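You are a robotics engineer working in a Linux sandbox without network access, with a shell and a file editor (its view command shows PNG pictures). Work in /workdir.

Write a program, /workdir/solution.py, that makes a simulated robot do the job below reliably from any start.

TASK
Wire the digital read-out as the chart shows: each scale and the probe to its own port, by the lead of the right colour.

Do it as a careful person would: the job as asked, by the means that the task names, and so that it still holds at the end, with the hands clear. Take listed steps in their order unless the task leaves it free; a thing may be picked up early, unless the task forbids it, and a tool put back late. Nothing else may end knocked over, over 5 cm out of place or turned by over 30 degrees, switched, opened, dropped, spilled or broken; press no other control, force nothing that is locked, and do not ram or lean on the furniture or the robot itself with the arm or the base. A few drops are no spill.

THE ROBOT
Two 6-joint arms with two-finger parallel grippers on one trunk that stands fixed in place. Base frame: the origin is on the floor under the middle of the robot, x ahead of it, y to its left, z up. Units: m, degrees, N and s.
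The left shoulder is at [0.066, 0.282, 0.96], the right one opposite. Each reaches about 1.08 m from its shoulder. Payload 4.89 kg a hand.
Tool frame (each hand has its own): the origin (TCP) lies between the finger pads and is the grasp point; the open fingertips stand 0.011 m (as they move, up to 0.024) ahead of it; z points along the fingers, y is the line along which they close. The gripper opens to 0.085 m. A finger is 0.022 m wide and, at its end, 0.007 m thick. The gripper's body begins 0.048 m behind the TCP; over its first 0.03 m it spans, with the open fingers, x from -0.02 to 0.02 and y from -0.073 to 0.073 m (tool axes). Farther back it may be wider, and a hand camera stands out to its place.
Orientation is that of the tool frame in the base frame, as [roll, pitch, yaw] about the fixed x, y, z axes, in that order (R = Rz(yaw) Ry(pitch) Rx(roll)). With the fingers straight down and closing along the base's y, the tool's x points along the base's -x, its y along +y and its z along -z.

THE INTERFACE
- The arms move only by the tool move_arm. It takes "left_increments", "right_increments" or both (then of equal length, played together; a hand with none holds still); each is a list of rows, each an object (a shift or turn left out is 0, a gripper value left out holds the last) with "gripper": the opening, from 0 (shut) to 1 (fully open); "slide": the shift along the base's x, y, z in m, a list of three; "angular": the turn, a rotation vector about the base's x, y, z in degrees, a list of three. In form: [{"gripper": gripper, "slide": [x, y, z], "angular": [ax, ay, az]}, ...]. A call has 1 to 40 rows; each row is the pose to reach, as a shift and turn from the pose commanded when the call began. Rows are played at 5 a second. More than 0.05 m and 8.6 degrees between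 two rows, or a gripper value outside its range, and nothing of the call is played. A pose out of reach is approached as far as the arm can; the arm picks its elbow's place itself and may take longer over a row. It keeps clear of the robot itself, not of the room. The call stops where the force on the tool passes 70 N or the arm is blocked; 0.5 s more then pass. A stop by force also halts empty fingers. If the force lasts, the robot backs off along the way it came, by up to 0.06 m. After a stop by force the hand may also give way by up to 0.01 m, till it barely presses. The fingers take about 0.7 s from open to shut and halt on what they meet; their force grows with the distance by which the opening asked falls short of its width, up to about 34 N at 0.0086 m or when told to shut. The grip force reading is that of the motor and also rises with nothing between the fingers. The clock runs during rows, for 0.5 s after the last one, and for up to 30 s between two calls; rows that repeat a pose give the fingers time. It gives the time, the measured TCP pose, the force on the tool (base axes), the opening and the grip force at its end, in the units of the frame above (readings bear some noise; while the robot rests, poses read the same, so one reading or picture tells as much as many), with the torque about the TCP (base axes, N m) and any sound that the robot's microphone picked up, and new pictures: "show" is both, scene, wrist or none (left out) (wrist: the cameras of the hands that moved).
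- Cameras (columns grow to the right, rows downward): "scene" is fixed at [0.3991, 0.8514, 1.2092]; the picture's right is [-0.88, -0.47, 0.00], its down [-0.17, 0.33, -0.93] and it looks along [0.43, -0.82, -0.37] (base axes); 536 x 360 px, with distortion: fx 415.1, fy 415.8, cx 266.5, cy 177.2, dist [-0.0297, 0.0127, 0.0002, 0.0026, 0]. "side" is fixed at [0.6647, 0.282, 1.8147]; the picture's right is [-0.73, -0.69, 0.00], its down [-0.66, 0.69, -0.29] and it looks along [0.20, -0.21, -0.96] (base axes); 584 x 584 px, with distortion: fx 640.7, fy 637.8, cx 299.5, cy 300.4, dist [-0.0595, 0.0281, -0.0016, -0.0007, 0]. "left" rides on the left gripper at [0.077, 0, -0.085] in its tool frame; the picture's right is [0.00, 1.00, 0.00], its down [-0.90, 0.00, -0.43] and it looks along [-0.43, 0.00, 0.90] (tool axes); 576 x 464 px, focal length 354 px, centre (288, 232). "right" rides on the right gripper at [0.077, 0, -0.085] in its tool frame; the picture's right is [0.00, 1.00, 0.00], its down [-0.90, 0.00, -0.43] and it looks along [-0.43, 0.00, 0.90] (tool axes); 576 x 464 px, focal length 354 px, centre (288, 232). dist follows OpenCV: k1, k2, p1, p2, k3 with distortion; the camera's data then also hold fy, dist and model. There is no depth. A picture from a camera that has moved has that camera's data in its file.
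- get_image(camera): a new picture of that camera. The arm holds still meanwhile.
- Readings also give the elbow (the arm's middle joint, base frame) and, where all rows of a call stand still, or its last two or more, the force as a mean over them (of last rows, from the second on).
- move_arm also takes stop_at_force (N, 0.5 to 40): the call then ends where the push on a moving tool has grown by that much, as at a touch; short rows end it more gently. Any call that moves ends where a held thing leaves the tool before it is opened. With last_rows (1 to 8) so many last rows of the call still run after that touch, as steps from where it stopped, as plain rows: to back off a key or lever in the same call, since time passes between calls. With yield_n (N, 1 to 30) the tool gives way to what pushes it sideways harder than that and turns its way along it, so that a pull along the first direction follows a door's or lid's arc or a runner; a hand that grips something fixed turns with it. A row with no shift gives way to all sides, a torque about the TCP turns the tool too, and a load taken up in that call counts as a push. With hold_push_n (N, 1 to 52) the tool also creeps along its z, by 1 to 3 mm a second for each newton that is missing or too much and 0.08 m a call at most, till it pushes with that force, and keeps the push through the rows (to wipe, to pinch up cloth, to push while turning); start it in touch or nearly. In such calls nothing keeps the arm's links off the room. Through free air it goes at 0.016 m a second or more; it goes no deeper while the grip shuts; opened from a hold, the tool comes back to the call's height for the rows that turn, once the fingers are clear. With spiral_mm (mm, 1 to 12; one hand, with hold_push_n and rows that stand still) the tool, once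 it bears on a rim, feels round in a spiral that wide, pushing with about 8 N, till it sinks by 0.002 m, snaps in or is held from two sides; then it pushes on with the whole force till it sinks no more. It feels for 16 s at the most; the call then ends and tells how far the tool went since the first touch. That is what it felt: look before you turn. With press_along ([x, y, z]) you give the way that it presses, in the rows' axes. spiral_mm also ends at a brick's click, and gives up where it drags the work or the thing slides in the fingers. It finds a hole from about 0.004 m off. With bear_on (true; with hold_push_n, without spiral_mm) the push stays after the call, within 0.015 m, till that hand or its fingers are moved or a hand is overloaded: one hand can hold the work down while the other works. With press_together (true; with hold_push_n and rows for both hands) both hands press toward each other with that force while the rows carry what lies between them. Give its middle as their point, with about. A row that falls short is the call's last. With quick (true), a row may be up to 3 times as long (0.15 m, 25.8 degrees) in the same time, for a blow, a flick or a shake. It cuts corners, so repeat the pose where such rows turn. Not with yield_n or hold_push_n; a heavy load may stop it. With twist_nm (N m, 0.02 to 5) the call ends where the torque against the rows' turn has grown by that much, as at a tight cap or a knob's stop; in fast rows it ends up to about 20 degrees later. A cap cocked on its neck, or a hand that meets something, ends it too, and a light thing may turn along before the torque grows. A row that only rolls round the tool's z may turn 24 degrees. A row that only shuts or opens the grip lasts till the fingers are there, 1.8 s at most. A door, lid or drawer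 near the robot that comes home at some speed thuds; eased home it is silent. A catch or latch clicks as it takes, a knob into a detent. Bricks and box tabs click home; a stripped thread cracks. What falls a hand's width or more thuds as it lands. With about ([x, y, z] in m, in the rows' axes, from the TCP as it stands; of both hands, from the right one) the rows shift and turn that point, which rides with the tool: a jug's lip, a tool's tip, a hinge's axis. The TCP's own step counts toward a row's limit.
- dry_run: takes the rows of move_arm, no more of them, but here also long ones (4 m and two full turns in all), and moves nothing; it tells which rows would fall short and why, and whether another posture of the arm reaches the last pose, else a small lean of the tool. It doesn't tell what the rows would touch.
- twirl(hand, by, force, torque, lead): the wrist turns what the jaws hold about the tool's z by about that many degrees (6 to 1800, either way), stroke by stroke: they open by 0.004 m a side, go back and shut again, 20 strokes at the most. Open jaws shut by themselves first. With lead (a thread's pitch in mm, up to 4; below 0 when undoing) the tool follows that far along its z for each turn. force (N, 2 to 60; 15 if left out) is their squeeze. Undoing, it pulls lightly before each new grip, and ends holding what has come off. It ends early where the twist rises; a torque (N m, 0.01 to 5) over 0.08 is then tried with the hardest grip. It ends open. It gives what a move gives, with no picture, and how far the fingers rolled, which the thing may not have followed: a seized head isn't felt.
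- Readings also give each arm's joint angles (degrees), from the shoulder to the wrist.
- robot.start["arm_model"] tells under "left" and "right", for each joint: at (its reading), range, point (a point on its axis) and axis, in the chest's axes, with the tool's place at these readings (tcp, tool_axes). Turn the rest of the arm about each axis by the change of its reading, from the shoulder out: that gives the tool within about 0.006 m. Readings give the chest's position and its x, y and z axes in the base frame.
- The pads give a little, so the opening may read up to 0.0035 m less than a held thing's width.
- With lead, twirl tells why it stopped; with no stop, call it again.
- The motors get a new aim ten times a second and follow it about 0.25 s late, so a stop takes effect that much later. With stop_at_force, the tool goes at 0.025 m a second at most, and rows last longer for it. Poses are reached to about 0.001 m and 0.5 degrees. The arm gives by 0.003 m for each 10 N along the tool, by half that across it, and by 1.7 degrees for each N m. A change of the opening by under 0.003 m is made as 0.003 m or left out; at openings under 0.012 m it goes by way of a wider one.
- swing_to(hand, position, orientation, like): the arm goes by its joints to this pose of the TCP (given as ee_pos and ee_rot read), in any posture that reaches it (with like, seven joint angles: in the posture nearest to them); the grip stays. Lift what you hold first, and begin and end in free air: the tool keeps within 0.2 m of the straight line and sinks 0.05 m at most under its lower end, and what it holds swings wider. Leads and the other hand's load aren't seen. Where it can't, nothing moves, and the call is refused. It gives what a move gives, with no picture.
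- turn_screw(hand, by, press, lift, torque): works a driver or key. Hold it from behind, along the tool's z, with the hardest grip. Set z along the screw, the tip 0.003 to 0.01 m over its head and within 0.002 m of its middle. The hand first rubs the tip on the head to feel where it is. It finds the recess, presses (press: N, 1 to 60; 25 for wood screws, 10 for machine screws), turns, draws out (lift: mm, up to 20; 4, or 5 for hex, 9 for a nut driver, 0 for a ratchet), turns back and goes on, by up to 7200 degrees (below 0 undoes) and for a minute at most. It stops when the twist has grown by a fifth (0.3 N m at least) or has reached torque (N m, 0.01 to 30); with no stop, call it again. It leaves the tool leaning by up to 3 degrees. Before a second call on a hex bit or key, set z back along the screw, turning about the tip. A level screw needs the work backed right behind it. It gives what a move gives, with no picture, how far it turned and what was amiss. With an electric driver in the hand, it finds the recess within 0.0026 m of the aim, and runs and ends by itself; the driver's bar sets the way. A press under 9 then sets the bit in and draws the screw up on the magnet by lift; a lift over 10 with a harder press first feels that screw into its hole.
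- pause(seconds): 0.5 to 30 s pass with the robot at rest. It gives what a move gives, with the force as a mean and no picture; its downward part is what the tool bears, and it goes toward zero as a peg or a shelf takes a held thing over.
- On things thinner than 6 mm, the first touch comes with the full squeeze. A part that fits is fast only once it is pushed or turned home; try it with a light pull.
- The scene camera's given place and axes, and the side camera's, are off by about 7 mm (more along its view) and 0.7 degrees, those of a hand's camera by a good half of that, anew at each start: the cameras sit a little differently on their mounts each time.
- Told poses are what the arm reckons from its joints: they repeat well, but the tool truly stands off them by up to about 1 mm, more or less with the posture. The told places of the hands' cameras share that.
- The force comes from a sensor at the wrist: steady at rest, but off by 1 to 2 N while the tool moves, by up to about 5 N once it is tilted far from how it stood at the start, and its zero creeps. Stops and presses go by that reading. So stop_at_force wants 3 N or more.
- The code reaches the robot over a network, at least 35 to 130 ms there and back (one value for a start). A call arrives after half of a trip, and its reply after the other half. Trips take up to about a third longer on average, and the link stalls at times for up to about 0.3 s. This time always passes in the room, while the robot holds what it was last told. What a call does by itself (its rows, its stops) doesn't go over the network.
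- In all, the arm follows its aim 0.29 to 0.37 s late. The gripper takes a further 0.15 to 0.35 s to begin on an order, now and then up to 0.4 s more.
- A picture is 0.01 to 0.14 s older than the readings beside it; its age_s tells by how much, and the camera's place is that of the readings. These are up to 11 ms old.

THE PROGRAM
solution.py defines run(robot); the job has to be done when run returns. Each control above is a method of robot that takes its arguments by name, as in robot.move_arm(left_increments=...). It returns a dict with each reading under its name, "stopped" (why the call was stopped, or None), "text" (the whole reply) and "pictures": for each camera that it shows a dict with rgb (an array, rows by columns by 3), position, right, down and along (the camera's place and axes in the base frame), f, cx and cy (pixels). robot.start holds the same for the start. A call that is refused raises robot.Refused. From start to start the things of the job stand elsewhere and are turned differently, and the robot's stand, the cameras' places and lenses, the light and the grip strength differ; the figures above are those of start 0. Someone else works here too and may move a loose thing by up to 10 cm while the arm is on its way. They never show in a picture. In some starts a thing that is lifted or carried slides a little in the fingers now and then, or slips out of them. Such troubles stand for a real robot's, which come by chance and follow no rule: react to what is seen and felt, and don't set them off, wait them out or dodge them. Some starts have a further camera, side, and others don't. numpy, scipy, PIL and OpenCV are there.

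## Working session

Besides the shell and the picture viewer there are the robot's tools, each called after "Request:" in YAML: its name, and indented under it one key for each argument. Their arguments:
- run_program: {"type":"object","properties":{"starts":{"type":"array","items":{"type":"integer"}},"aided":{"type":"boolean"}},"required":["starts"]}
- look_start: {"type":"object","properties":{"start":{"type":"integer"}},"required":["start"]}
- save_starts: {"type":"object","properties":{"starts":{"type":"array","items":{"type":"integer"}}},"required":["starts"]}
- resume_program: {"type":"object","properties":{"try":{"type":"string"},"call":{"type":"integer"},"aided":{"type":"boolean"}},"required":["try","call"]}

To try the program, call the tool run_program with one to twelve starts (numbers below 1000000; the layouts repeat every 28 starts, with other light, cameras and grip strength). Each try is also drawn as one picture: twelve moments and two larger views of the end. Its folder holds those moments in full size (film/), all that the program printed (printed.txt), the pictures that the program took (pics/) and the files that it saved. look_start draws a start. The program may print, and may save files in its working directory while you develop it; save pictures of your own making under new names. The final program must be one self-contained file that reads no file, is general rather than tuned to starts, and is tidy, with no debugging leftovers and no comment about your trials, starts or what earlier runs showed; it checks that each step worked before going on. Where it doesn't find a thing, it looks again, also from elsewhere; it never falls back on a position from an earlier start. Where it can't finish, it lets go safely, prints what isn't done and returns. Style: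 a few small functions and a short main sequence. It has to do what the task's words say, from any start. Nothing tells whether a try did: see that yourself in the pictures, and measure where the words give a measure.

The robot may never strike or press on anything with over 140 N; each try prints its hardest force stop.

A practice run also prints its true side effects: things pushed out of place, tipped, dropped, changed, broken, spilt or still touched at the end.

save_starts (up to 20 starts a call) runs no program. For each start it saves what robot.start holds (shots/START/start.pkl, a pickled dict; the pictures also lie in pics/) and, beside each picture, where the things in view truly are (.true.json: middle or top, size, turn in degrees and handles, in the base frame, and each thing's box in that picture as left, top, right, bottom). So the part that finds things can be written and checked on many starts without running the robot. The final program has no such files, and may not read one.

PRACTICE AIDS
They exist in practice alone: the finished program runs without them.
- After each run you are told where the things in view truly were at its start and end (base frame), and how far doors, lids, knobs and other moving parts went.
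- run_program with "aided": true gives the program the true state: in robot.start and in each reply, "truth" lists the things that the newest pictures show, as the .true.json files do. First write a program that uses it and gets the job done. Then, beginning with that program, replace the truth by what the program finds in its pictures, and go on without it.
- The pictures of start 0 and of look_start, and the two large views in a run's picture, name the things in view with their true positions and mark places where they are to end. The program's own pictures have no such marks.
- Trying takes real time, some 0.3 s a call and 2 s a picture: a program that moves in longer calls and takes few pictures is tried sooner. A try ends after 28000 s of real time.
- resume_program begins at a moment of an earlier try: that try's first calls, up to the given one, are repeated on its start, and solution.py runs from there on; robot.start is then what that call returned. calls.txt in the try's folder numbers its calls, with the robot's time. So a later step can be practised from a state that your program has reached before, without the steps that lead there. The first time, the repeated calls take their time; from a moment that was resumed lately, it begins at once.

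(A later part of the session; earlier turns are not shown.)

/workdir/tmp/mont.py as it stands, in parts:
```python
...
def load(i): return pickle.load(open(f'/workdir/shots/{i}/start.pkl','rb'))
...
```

View /workdir/tmp/m0.png

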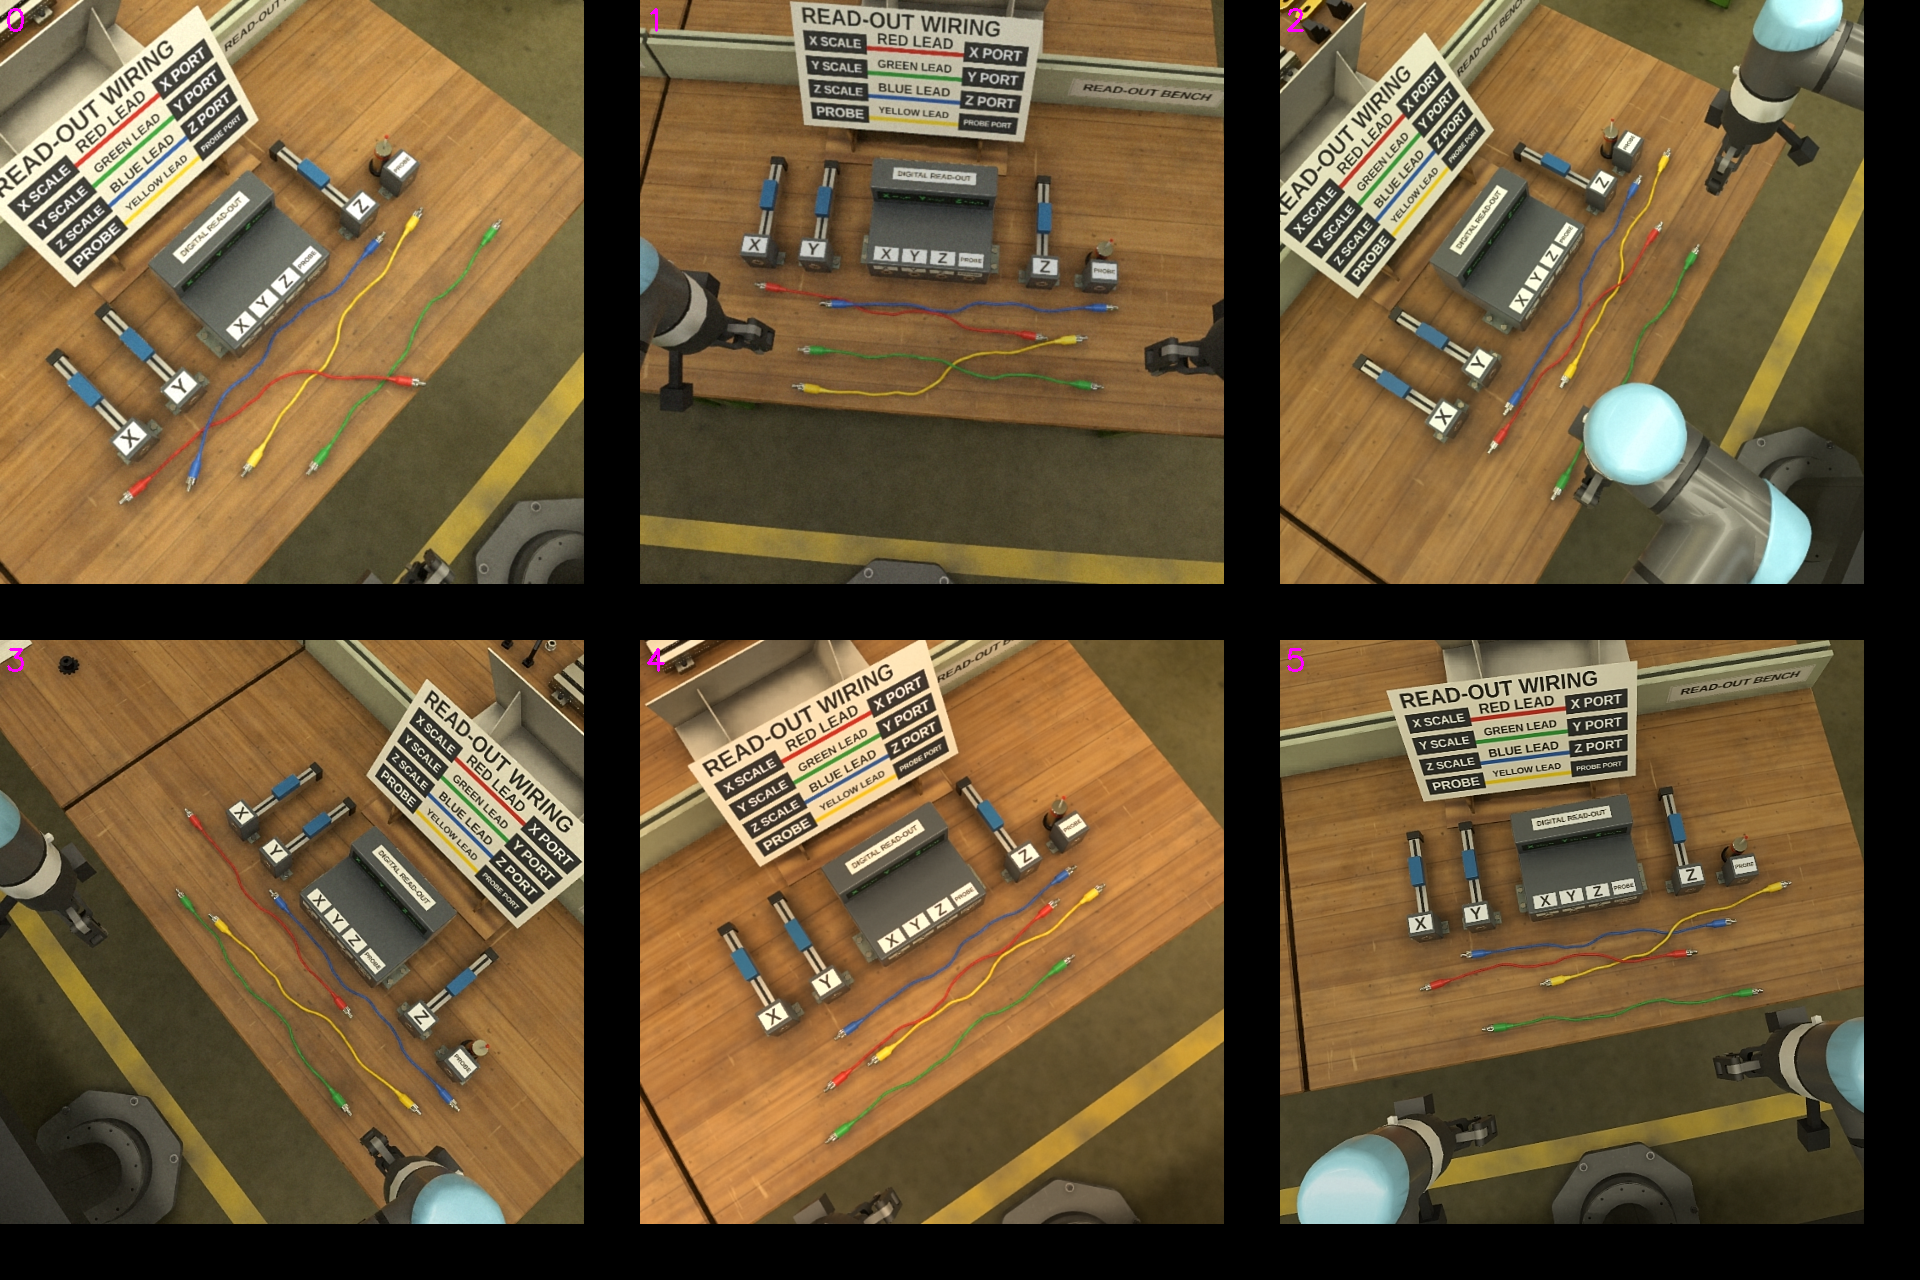

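View /workdir/tmp/m6.png

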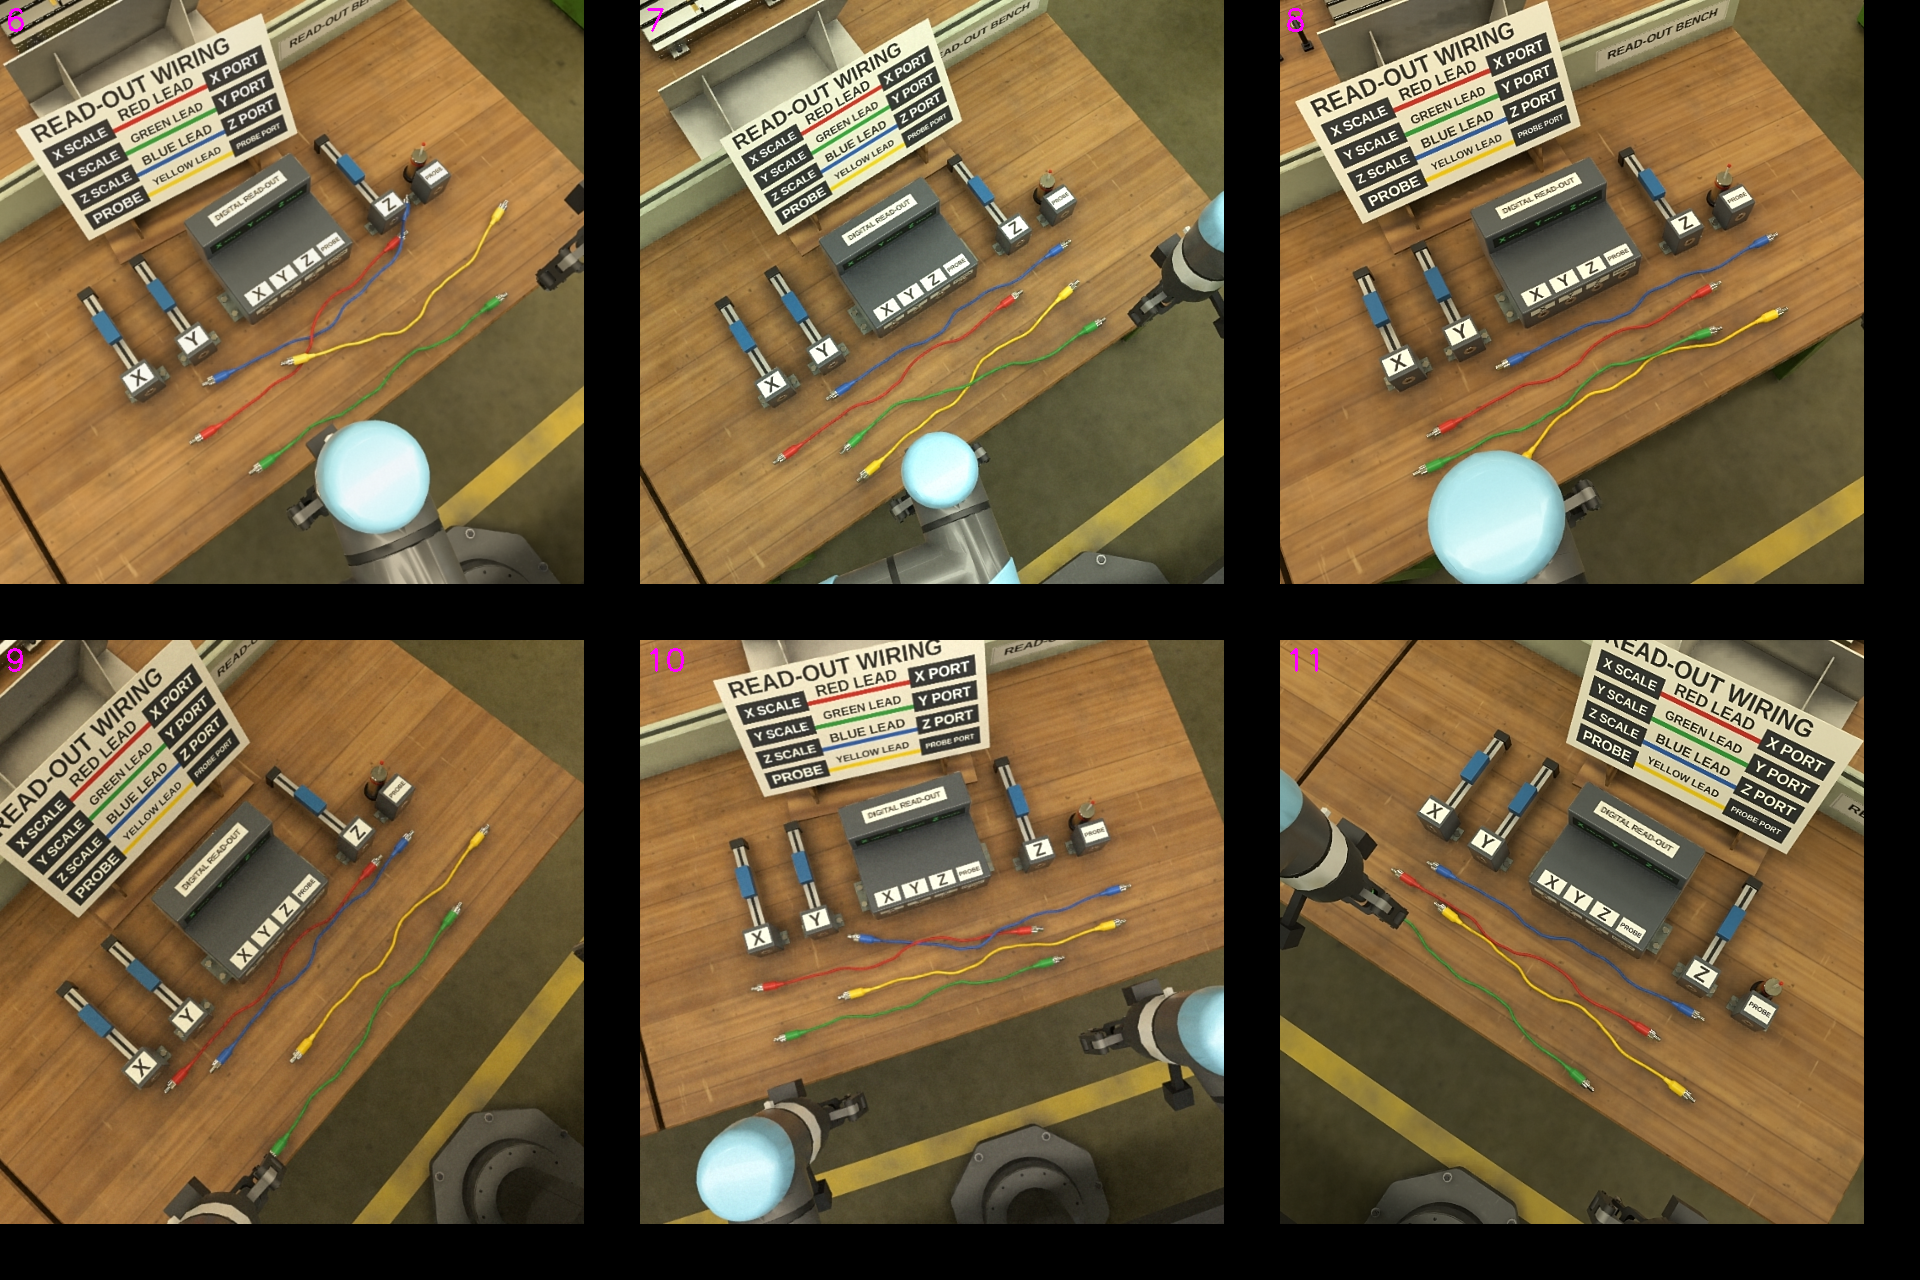

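View /workdir/tmp/m12.png

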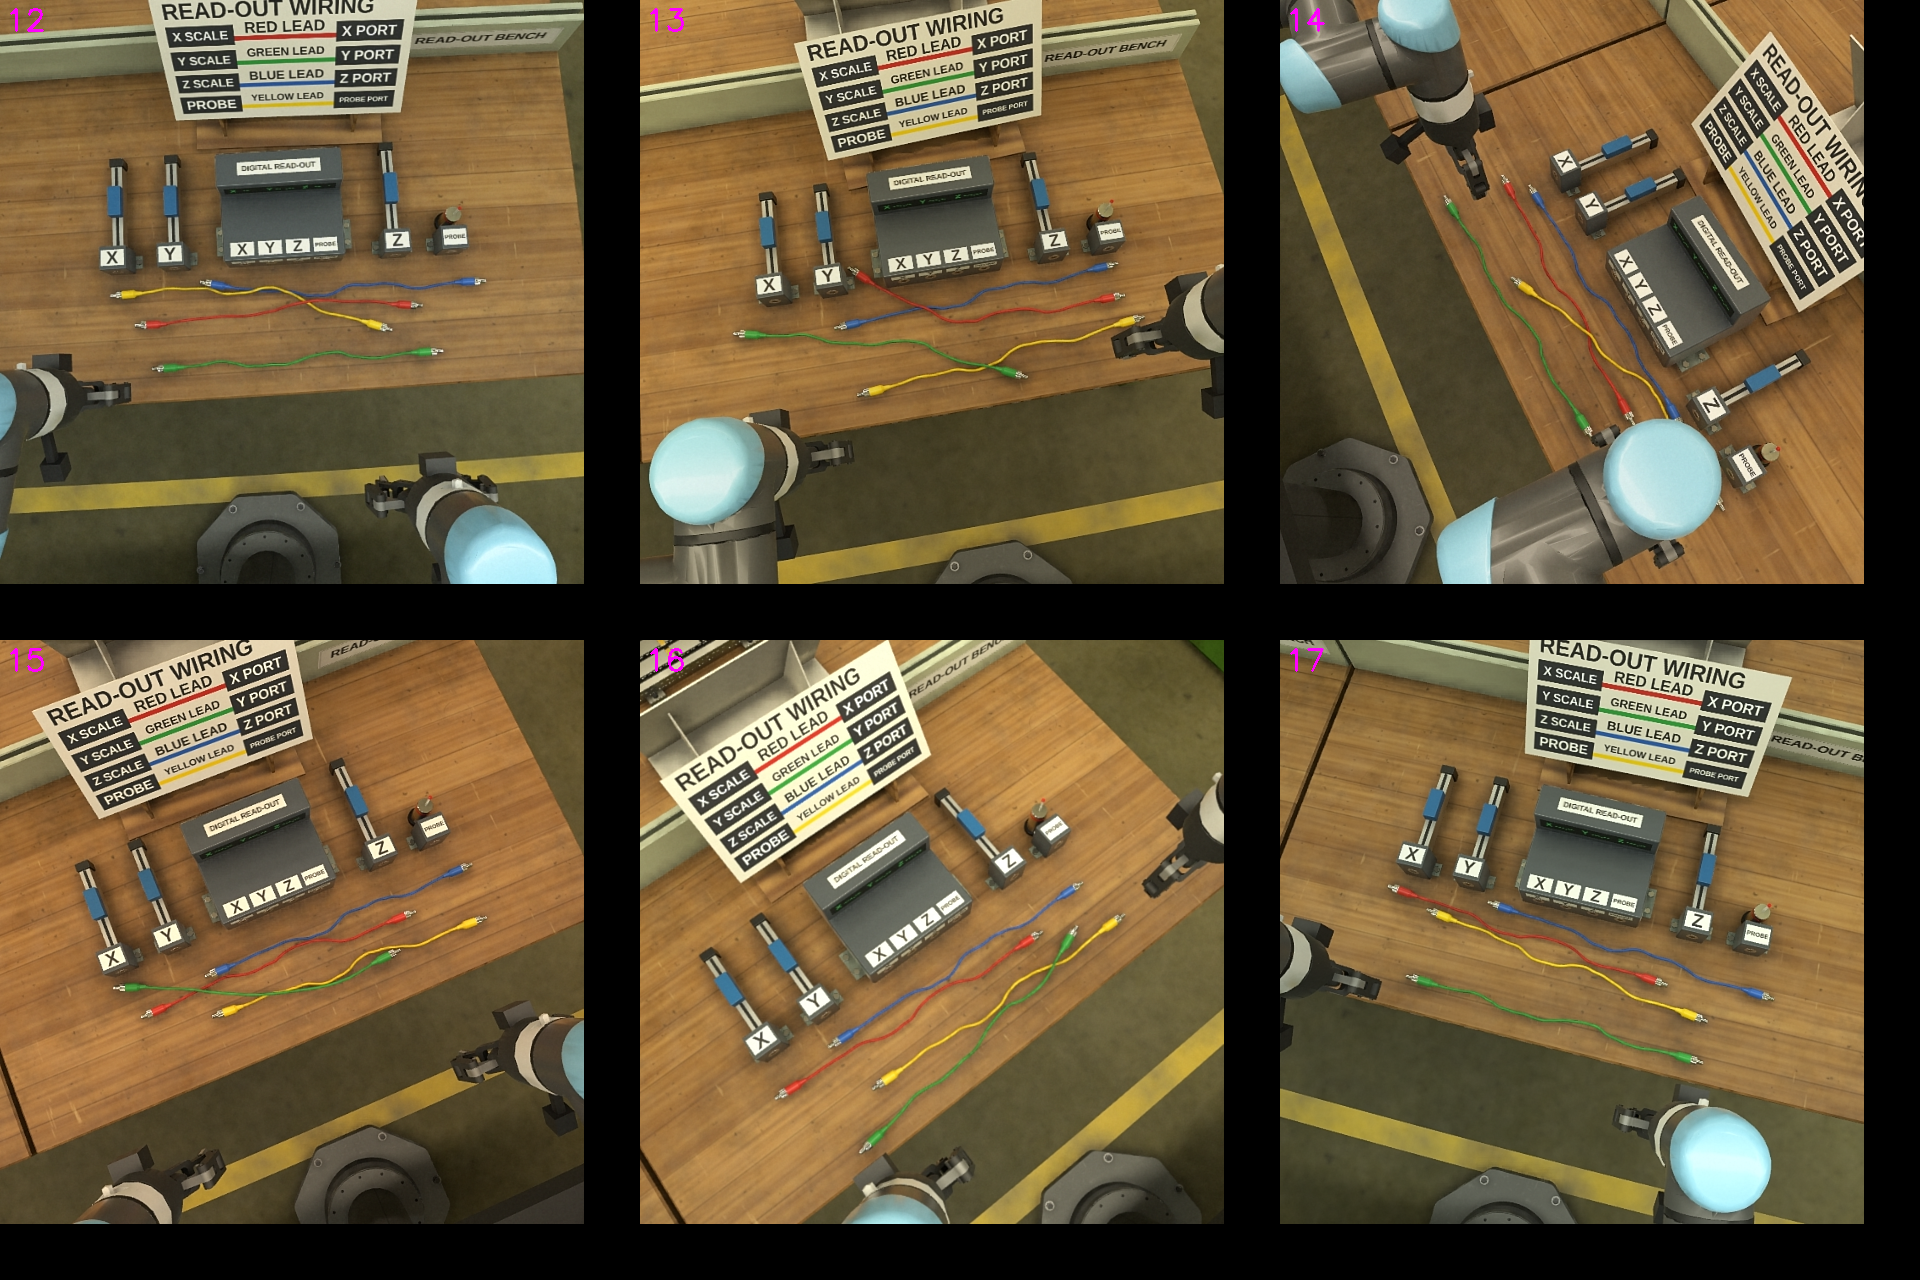

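View /workdir/tmp/m18.png

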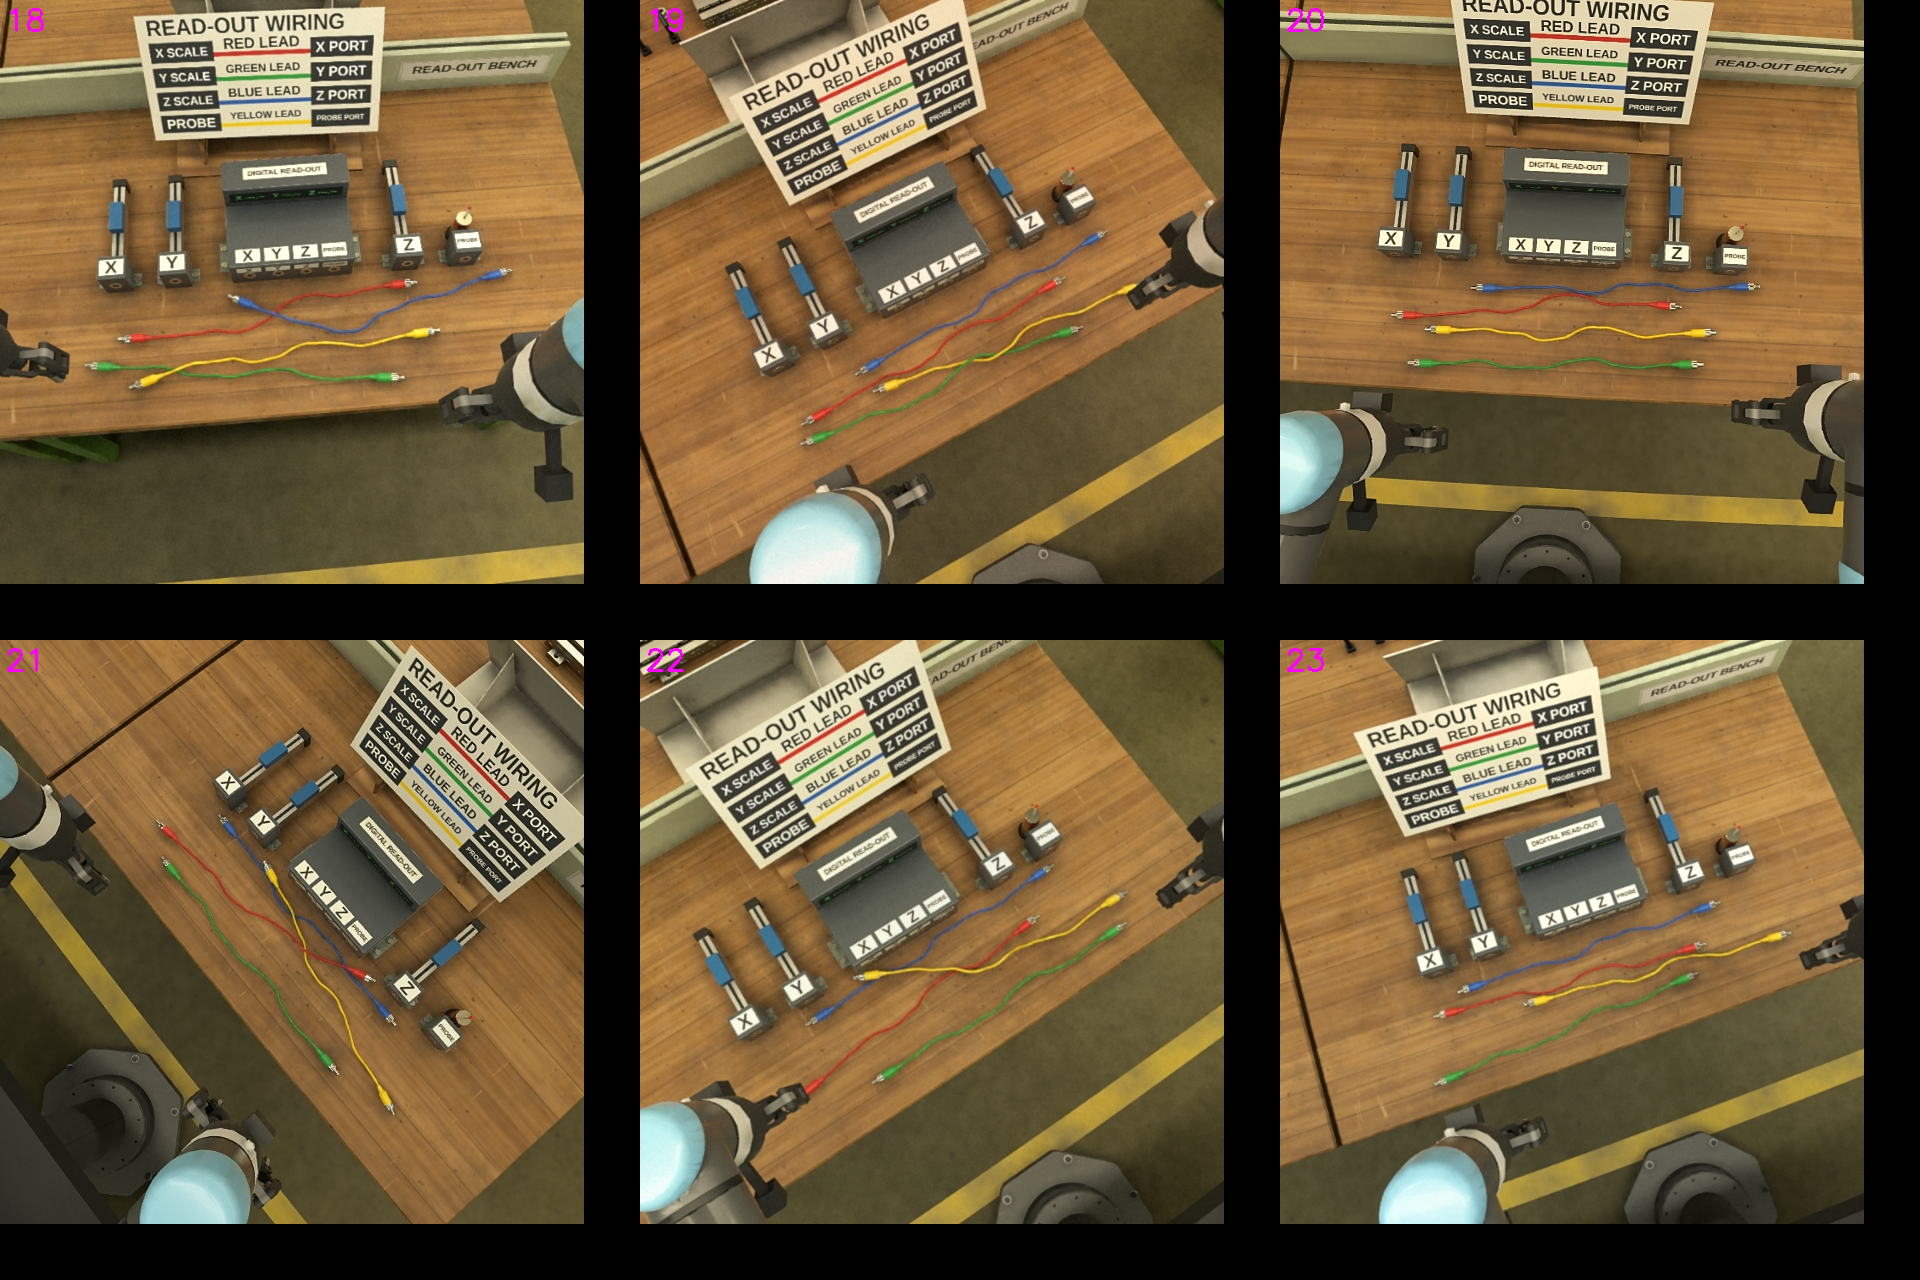

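View /workdir/tmp/m24.png

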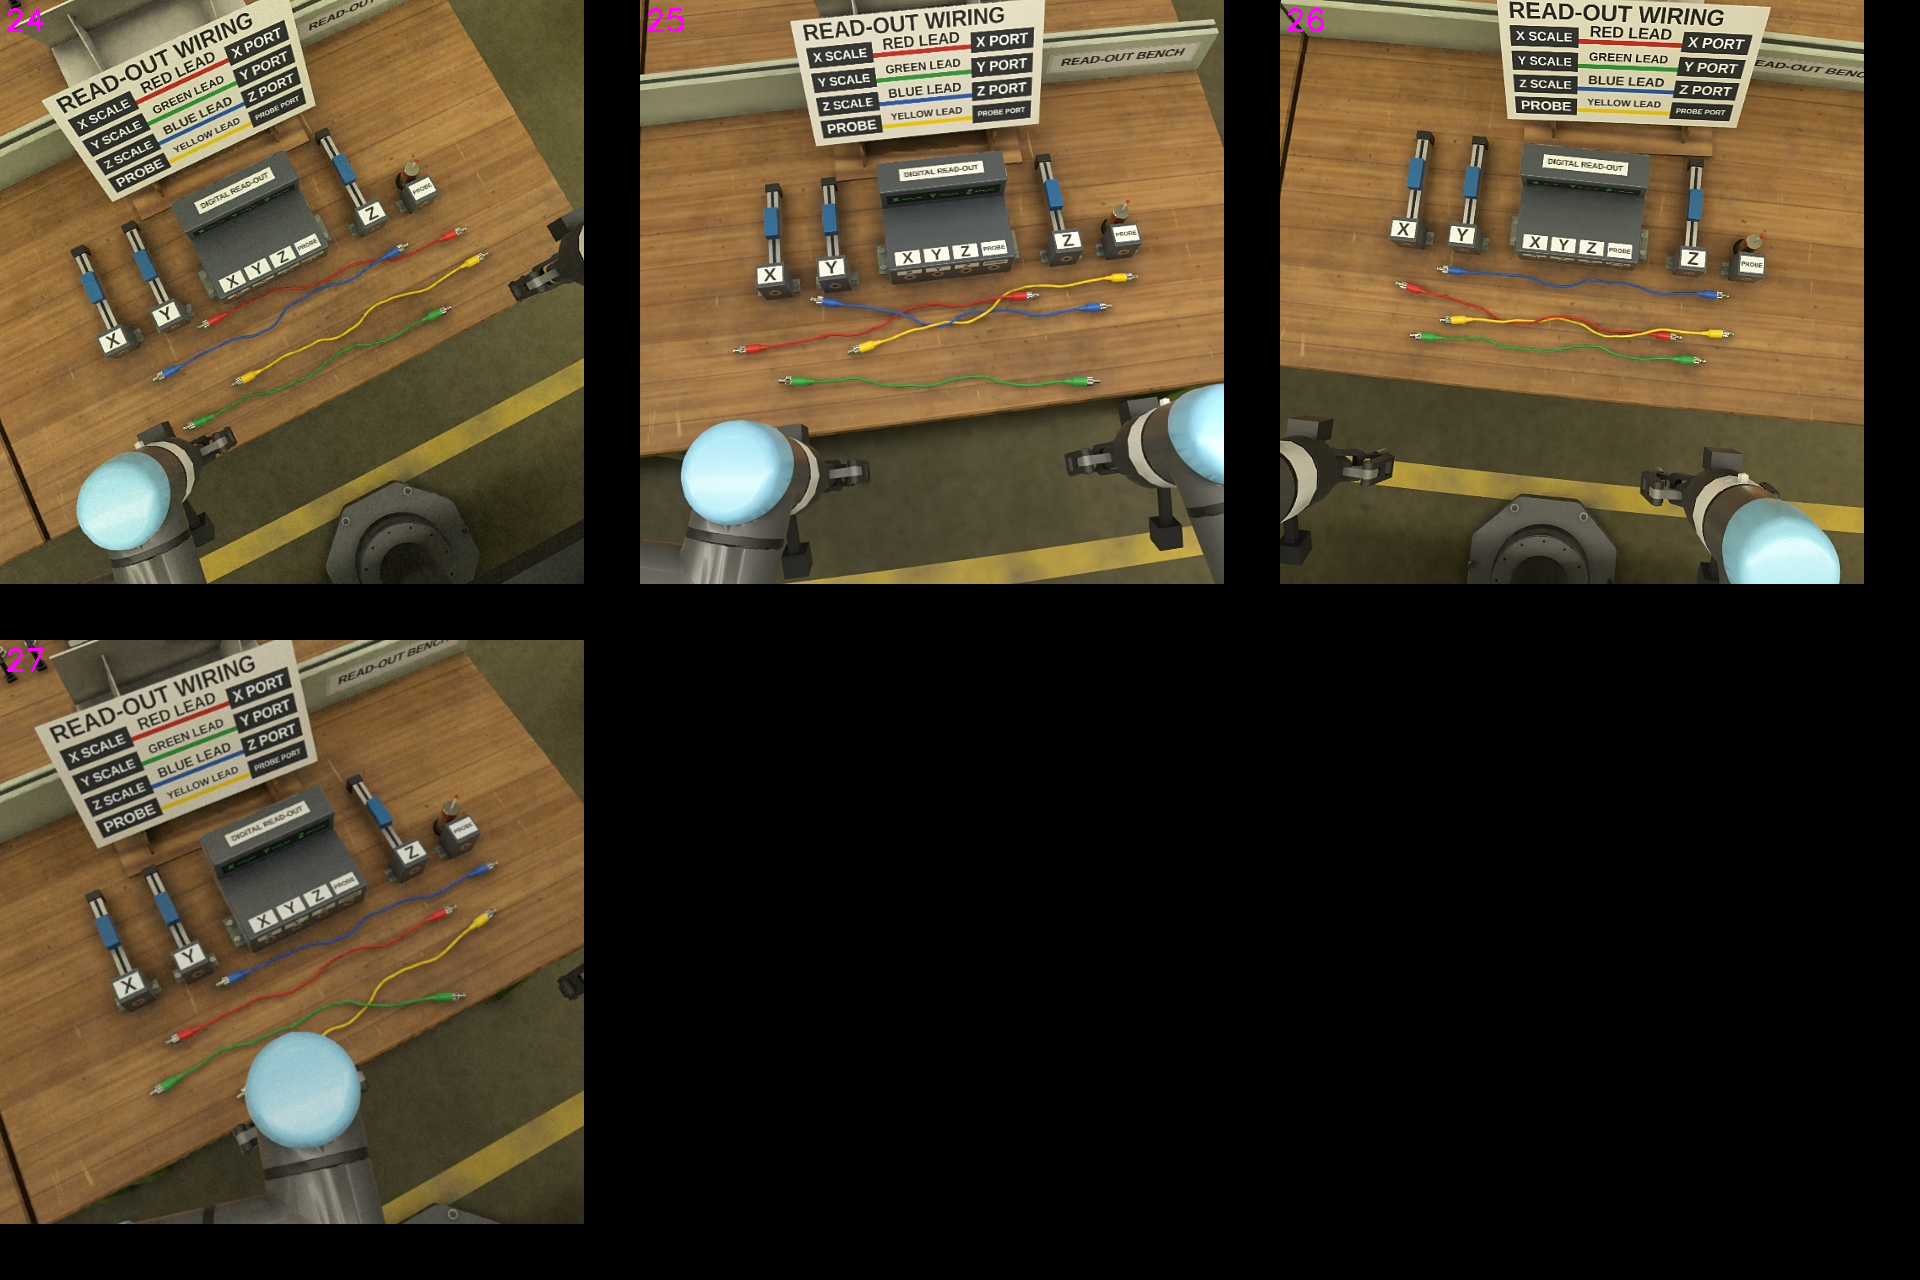

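```bash
cd /workdir; cat > tmp/t.py <<'E'
import json, numpy as np
for i in range(28):
    d={}
    for c in ['side','scene','left','right']:
        for t in json.load(open(f'shots/{i}/pics/000_{c}.true.json'))['things']:
            d[(t['name'],tuple(t['centre']))]=t
    names=set(k[0] for k in d)
    print(i, [n for n in names if 'plug' not in n and 'lead' not in n], ' '.join(f"{k[0][0]}({t['centre'][0]:.2f},{t['centre'][1]:.2f},{t['centre'][2]:.3f},{t['yaw']:.0f},{t['tilt']})" for k,t in d.items() if 'plug' in k[0]))
E
python3 tmp/t.py
cat > solution.py <<'E'
import numpy as np, pickle
from scipy.spatial.transform import Rotation as Rot

def R_of(r): return Rot.from_euler('xyz', r, degrees=True).as_matrix()

def tool(yaw, pitch):
    # fingers down, leaning forward by pitch, then turned by yaw
    R0 = np.diag([-1., 1., -1.])
    return Rot.from_euler('z', yaw, degrees=True).as_matrix() @ Rot.from_euler('y', -pitch, degrees=True).as_matrix() @ R0

class Arm:
    def __init__(s, robot, h):
        s.r, s.h = robot, h
        s.p = np.array(robot.start[h+'_ee_pos']); s.R = R_of(robot.start[h+'_ee_rot'])
    def go(s, p, R, g=None, **kw):
        p = np.array(p); rv = Rot.from_matrix(R @ s.R.T).as_rotvec(degrees=True); d = p - s.p
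        n = int(max(np.linalg.norm(d)/0.035, np.linalg.norm(rv)/7, 1))+1
        rows = [dict(slide=(d*k/n).tolist(), angular=(rv*k/n).tolist()) for k in list(range(1, n+1))+[n]]
        if g is not None:
            for r in rows: r['gripper'] = g
        o = s.r.move_arm(**{s.h+'_increments': rows}, **kw)
        s.p, s.R = p, R
        print(s.h, p, o[s.h+'_ee_pos'], o[s.h+'_ee_rot'], o[s.h+'_joint angles'], o['stopped'], o['t'])
        return o

def run(robot):
    print(robot.start.get('truth'))
    L = Arm(robot, 'left'); R = Arm(robot, 'right')
    log = []
    o = L.go([0.72, 0.3, 0.95], tool(0, 0), show='both'); log.append(o); print(o['text'])
    o = R.go([0.72, -0.15, 0.95], tool(0, 0), show='wrist'); log.append(o)
    o = L.go([0.80, 0.3, 0.84], tool(0, 30), show='wrist'); log.append(o)
    o = L.go([0.85, 0.3, 0.80], tool(0, 30), show='both'); log.append(o)
    o = L.go([0.85, 0.15, 0.80], tool(0, 30), show='wrist'); log.append(o)
    o = L.go([0.85, 0.15, 0.80], tool(0, 0), show='wrist'); log.append(o)
    o = L.go([0.80, 0.38, 0.80], tool(0, 0), show='wrist'); log.append(o)
    o = L.go([0.80, 0.38, 0.80], tool(-90, 0), show='both'); log.append(o)
    o = R.go([0.85, -0.12, 0.80], tool(0, 20), show='wrist'); log.append(o)
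    pickle.dump(log, open('log.pkl', 'wb'))
E
```

```text
0 [] r(0.86,0.47,0.748,-5,90) r(0.66,0.03,0.748,127,89) g(0.68,0.23,0.748,8,90) g(0.72,-0.29,0.748,-176,90) b(0.81,0.38,0.748,21,88) b(0.86,-0.12,0.748,-178,90) y(0.76,0.30,0.748,-171,90) y(0.84,-0.21,0.748,10,90)
1 [] r(0.80,0.29,0.748,173,90) r(0.75,-0.23,0.748,-6,90) g(0.69,0.18,0.748,-178,90) g(0.66,-0.33,0.748,-3,90) b(0.78,0.16,0.748,-166,90) b(0.81,-0.36,0.748,4,90) y(0.62,0.18,0.748,-4,90) y(0.75,-0.30,0.748,12,90)
2 [] r(0.77,0.29,0.748,177,90) r(0.73,-0.22,0.748,-3,90) g(0.64,0.30,0.748,1,90) g(0.64,-0.22,0.748,180,90) b(0.79,0.22,0.748,2,90) b(0.82,-0.30,0.748,3,90) y(0.73,0.12,0.748,179,90) y(0.80,-0.39,0.748,7,90)
3 [] r(0.79,0.39,0.748,178,90) r(0.78,-0.13,0.748,-2,90) g(0.67,0.25,0.748,-1,90) g(0.66,-0.26,0.748,177,90) b(0.82,0.13,0.748,180,90) b(0.81,-0.39,0.748,0,90) y(0.69,0.17,0.748,-173,90) y(0.75,-0.35,0.748,7,90)
4 [] r(0.76,0.18,0.748,-174,90) r(0.82,-0.33,0.748,6,90) g(0.69,0.23,0.748,3,90) g(0.71,-0.29,0.748,-178,90) b(0.83,0.12,0.748,-177,90) b(0.85,-0.40,0.748,3,90) y(0.76,0.09,0.748,-176,90) y(0.79,-0.42,0.748,4,90)
5 [] r(0.75,0.31,0.748,-172,90) r(0.72,-0.20,0.748,-5,90) g(0.64,0.20,0.748,-2,90) g(0.62,-0.32,0.748,176,90) b(0.80,0.22,0.748,177,90) b(0.77,-0.29,0.748,-2,90) y(0.71,0.07,0.748,-176,90) y(0.82,-0.43,0.748,6,90)
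6 [] r(0.73,0.28,0.748,-4,90) r(0.82,-0.23,0.748,-175,90) g(0.63,0.22,0.748,-2,90) g(0.61,-0.29,0.748,177,90) b(0.80,0.20,0.748,170,90) b(0.86,-0.28,0.750,5,79) y(0.74,0.07,0.753,-177,89) y(0.74,-0.43,0.748,18,90)
7 [] r(0.76,0.36,0.748,-179,90) r(0.77,-0.16,0.748,1,90) g(0.70,0.25,0.748,-171,90) g(0.63,-0.26,0.748,-4,90) b(0.80,0.21,0.748,180,90) b(0.80,-0.30,0.748,0,90) y(0.65,0.25,0.748,-173,90) y(0.72,-0.26,0.748,8,90)
8 [] r(0.75,0.29,0.748,-180,90) r(0.76,-0.23,0.748,1,90) g(0.70,0.34,0.748,177,90) g(0.69,-0.18,0.748,-14,89) b(0.80,0.14,0.748,179,90) b(0.79,-0.37,0.748,-1,90) y(0.64,0.21,0.748,-156,90) y(0.66,-0.30,0.748,-5,90)
9 [] r(0.82,0.29,0.748,180,90) r(0.81,-0.23,0.748,0,90) g(0.61,0.27,0.748,4,90) g(0.65,-0.25,0.748,-177,90) b(0.78,0.22,0.748,-178,90) b(0.80,-0.30,0.748,2,90) y(0.69,0.11,0.748,-179,90) y(0.70,-0.40,0.748,1,90)
10 [] r(0.79,0.38,0.748,-7,90) r(0.73,-0.13,0.748,167,90) g(0.68,0.37,0.748,-2,90) g(0.66,-0.15,0.748,177,90) b(0.82,0.18,0.748,-26,90) b(0.76,-0.32,0.748,179,90) y(0.72,0.23,0.748,177,90) y(0.69,-0.29,0.748,-3,90)
11 [] r(0.74,0.41,0.748,180,90) r(0.74,-0.11,0.748,0,90) g(0.69,0.45,0.748,-8,90) g(0.61,-0.06,0.748,171,90) b(0.79,0.36,0.748,-178,90) b(0.81,-0.16,0.748,2,90) y(0.73,0.30,0.748,175,90) y(0.69,-0.21,0.748,-5,90)
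12 [] r(0.74,0.16,0.748,-1,90) r(0.75,-0.36,0.748,173,90) g(0.65,0.13,0.748,0,90) g(0.65,-0.39,0.748,179,90) b(0.81,0.03,0.748,167,90) b(0.79,-0.49,0.748,-1,90) y(0.80,0.20,0.748,2,90) y(0.71,-0.30,0.748,159,90)
13 [] r(0.88,0.19,0.748,-43,90) r(0.75,-0.29,0.748,-179,90) g(0.79,0.42,0.748,-12,90) g(0.64,-0.07,0.748,-158,88) b(0.78,0.23,0.748,-176,90) b(0.82,-0.29,0.748,4,90) y(0.65,0.20,0.748,-174,90) y(0.70,-0.31,0.748,6,90)
14 [] r(0.75,0.34,0.748,179,90) r(0.74,-0.17,0.748,-1,90) g(0.63,0.35,0.748,4,90) g(0.67,-0.16,0.748,-177,90) b(0.79,0.30,0.748,-178,90) b(0.82,-0.22,0.748,173,90) y(0.68,0.13,0.748,26,90) y(0.81,-0.37,0.748,-179,90)
15 [] r(0.75,0.23,0.748,-179,90) r(0.73,-0.28,0.748,-1,90) g(0.81,0.26,0.748,159,90) g(0.68,-0.23,0.748,3,90) b(0.78,0.09,0.748,-180,90) b(0.78,-0.43,0.748,1,90) y(0.70,0.11,0.748,177,90) y(0.67,-0.41,0.748,-4,90)
16 [] r(0.78,0.38,0.748,175,90) r(0.73,-0.14,0.748,-5,90) g(0.62,0.31,0.748,6,90) g(0.69,-0.20,0.748,-72,88) b(0.80,0.25,0.748,176,90) b(0.76,-0.27,0.748,-4,90) y(0.69,0.23,0.748,177,90) y(0.66,-0.29,0.748,-2,90)
17 [] r(0.81,0.33,0.748,174,90) r(0.75,-0.19,0.748,-6,90) g(0.65,0.24,0.748,-2,90) g(0.62,-0.28,0.748,177,90) b(0.82,0.13,0.748,174,90) b(0.77,-0.39,0.748,-5,90) y(0.78,0.24,0.748,171,90) y(0.70,-0.27,0.748,-8,90)
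18 [] r(0.80,0.38,0.748,-2,90) r(0.86,-0.13,0.748,1,90) g(0.75,0.44,0.748,-7,90) g(0.69,-0.08,0.748,172,90) b(0.85,0.18,0.748,-69,88) b(0.87,-0.31,0.748,11,90) y(0.71,0.36,0.748,-120,88) y(0.76,-0.15,0.748,3,90)
19 [] r(0.74,0.19,0.748,-179,90) r(0.75,-0.33,0.748,2,90) g(0.70,0.20,0.748,-8,90) g(0.66,-0.31,0.748,169,90) b(0.77,0.06,0.748,-178,90) b(0.80,-0.46,0.748,3,90) y(0.73,0.05,0.748,172,90) y(0.67,-0.46,0.748,-10,90)
20 [] r(0.73,0.28,0.748,-178,90) r(0.77,-0.23,0.748,-3,90) g(0.64,0.24,0.748,3,90) g(0.66,-0.28,0.748,-178,90) b(0.79,0.13,0.748,-177,90) b(0.82,-0.39,0.748,4,90) y(0.70,0.21,0.748,-178,90) y(0.72,-0.30,0.748,4,90)
21 [] r(0.71,0.34,0.748,-174,90) r(0.83,-0.17,0.748,21,89) g(0.67,0.27,0.748,0,90) g(0.66,-0.25,0.748,178,90) b(0.82,0.26,0.748,179,90) b(0.81,-0.25,0.748,-2,90) y(0.82,0.12,0.748,-149,88) y(0.70,-0.38,0.748,-12,90)
22 [] r(0.71,0.28,0.748,-174,90) r(0.75,-0.23,0.748,5,90) g(0.66,0.15,0.748,-1,90) g(0.65,-0.37,0.748,178,90) b(0.81,0.20,0.748,-179,90) b(0.82,-0.32,0.748,1,90) y(0.83,0.08,0.749,172,84) y(0.70,-0.41,0.748,-3,90)
23 [] r(0.77,0.42,0.748,176,90) r(0.73,-0.10,0.748,-4,90) g(0.64,0.45,0.748,4,90) g(0.67,-0.06,0.748,-177,90) b(0.80,0.36,0.748,180,90) b(0.80,-0.16,0.748,0,90) y(0.73,0.24,0.748,176,90) y(0.69,-0.28,0.748,-4,90)
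24 [] r(0.83,0.14,0.748,-179,90) r(0.77,-0.38,0.748,170,90) g(0.66,0.24,0.748,-2,90) g(0.64,-0.27,0.748,177,90) b(0.77,0.26,0.748,-179,90) b(0.79,-0.26,0.748,3,90) y(0.70,0.12,0.748,-180,90) y(0.70,-0.39,0.748,1,90)
25 [] r(0.80,0.32,0.748,0,90) r(0.84,-0.20,0.749,-82,88) g(0.73,0.23,0.748,-7,90) g(0.67,-0.28,0.748,172,90) b(0.88,0.17,0.748,-17,90) b(0.80,-0.33,0.748,178,90) y(0.78,0.11,0.748,-162,88) y(0.85,-0.39,0.748,-5,90)
26 [] r(0.77,0.30,0.748,-12,90) r(0.72,-0.21,0.748,178,90) g(0.67,0.26,0.748,1,90) g(0.68,-0.26,0.748,180,90) b(0.81,0.22,0.748,-180,90) b(0.81,-0.29,0.748,1,90) y(0.71,0.20,0.748,-171,90) y(0.74,-0.31,0.748,4,90)
27 [] r(0.76,0.27,0.748,179,90) r(0.76,-0.25,0.748,-1,90) g(0.70,0.33,0.748,-175,90) g(0.61,-0.18,0.748,-23,90) b(0.82,0.15,0.748,178,90) b(0.80,-0.37,0.748,-2,90) y(0.63,0.20,0.748,-171,90) y(0.71,-0.31,0.748,9,90)
```

Request:
run_program:
  starts: [0]
  aided: true

```text
start 0: the program ran to its end; ended at 20 s after 9 calls; force stops 0; side effects: none; picture: runs/003_start0/film.png
truly, at the start (base frame, m): red lead middle [0.807, 0.221, 0.744]; red plug middle [0.864, 0.468, 0.748], turned -5.0 degrees; red plug middle [0.655, 0.027, 0.748], turned 127.0 degrees; green lead middle [0.702, -0.028, 0.743]; green plug middle [0.68, 0.23, 0.748], turned 8.0 degrees; green plug middle [0.724, -0.286, 0.748], turned -176.0 degrees; blue lead middle [0.863, 0.135, 0.744]; blue plug middle [0.812, 0.383, 0.748], turned 21.0 degrees; blue plug middle [0.863, -0.123, 0.748], turned -178.0 degrees; yellow lead middle [0.799, 0.049, 0.743]; yellow plug middle [0.757, 0.305, 0.748], turned -171.0 degrees; yellow plug middle [0.842, -0.207, 0.748], turned 10.0 degrees
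truly, at the end (base frame, m): red lead middle [0.807, 0.221, 0.744]; red plug middle [0.864, 0.468, 0.748], turned -5.0 degrees; red plug middle [0.655, 0.027, 0.748], turned 127.0 degrees; green lead middle [0.702, -0.028, 0.743]; green plug middle [0.68, 0.23, 0.748], turned 8.0 degrees; green plug middle [0.724, -0.286, 0.748], turned -176.0 degrees; blue lead middle [0.863, 0.135, 0.744]; blue plug middle [0.812, 0.383, 0.748], turned 21.0 degrees; blue plug middle [0.863, -0.123, 0.748], turned -178.0 degrees; yellow lead middle [0.799, 0.049, 0.743]; yellow plug middle [0.757, 0.305, 0.748], turned -171.0 degrees; yellow plug middle [0.842, -0.207, 0.748], turned 10.0 degrees; wiring chart middle [1.215, 0.088, 0.888], turned -90.0 degrees
w': 21.0, 'tilt': 88, 'foot_top_z': [0.738, 0.759]}, {'name': 'blue plug', 'centre': [0.863, -0.123, 0.748], 'size': [0.016, 0.016, 0.052], 'yaw': -178.0, 'tilt': 90, 'foot_top_z': [0.739, 0.757]}, {'name': 'yellow lead', 'centre': [0.799, 0.049, 0.743], 'corners': [[0.763, 0.27, 0.748], [0.763, 0.27, 0.748], [0.836, -0.172, 0.748], [0.836, -0.172, 0.748]], 'top_z': 0.748}, {'name': 'yellow plug', 'centre': [0.757, 0.305, 0.748], 'size': [0.016, 0.016, 0.052], 'yaw': -171.0, 'tilt': 90, 'foot_top_z': [0.74, 0.756]}, {'name': 'yellow plug', 'centre': [0.842, -0.207, 0.748], 'size': [0.016, 0.016, 0.052], 'yaw': 10.0, 'tilt': 90, 'foot_top_z': [0.74, 0.756]}]
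left [0.72 0.3  0.95] [0.7202, 0.3002, 0.9501] [180.0, -0.1, -180.0] [-1.2, 27.1, 0.0, 84.7, 111.8, 90.0, -1.2] None 2.4
t: 2.4
left_ee_pos: [0.7202, 0.3002, 0.9501]
left_ee_rot: [180.0, -0.1, -180.0]
left_force: [0.1, 0.1, 0.0]
left_ft_torque: [-0.02, 0.03, 0.02]
left_width: 0.0851
left_grasp_force: 0.0
left_joint angles: [-1.2, 27.1, 0.0, 84.7, 111.8, 90.0, -1.2]
left_elbow: [0.2541, 0.417, 1.338]
right_ee_pos: [0.5622, -0.2286, 1.1176]
right_ee_rot: [180.0, 0.0, 180.0]
right_force: [-0.1, -0.3, 0.1]
right_ft_torque: [0.04, -0.04, 0.0]
right_width: 0.0851
right_grasp_force: 0.1
right_joint angles: [6.4, 4.0, 0.0, 89.5, 93.5, 90.0, 6.5]
right_elbow: [0.089, -0.4101, 1.3839]
left joints allow a turn about the tool's z of: [170.0, -170.0]
chest position: [-0.0002, 0.0, 0.9601]
chest axes: [[1.0, -0.0001, 0.0], [0.0001, 1.0, 0.0], [0.0, 0.0, 1.0]]
right [ 0.72 -0.15  0.95] [0.7198, -0.1495, 0.9498] [180.0, -0.1, 180.0] [11.5, 32.7, 0.0, 76.0, 108.6, 90.0, 11.5] None 4.8
left [0.8  0.3  0.84] [0.7993, 0.2997, 0.84] [-179.9, 29.9, 180.0] [-1.3, 38.8, 0.0, 99.1, 167.8, 89.3, -1.1] None 6.8
left [0.85 0.3  0.8 ] [0.8497, 0.3005, 0.8003] [-179.9, 29.9, 180.0] [-1.3, 47.4, 0.0, 89.7, 167.0, 89.3, -1.1] None 8.2
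left [0.85 0.15 0.8 ] [0.8501, 0.1501, 0.7999] [-179.9, 29.9, 180.0] [11.2, 51.5, 0.0, 80.9, 161.8, 95.5, 9.8] None 10.2
left [0.85 0.15 0.8 ] [0.8496, 0.1502, 0.7996] [-180.0, -0.1, -179.9] [9.6, 57.8, 0.0, 53.9, 111.6, 89.9, 9.7] None 12.2
left [0.8  0.38 0.8 ] [0.7997, 0.3808, 0.7999] [-179.9, -0.1, -179.9] [-7.4, 45.3, 0.0, 78.3, 123.5, 89.9, -7.3] None 14.6
left [0.8  0.38 0.8 ] [0.7999, 0.3805, 0.8] [-179.9, 0.0, 90.2] [-7.3, 45.4, 0.0, 78.1, 123.4, 90.1, -97.1] None 18.1
right [ 0.85 -0.12  0.8 ] [0.8501, -0.1202, 0.8001] [-179.9, 19.8, -179.9] [12.9, 53.0, 0.0, 71.4, 143.7, 94.4, 12.1] None 20.4
```

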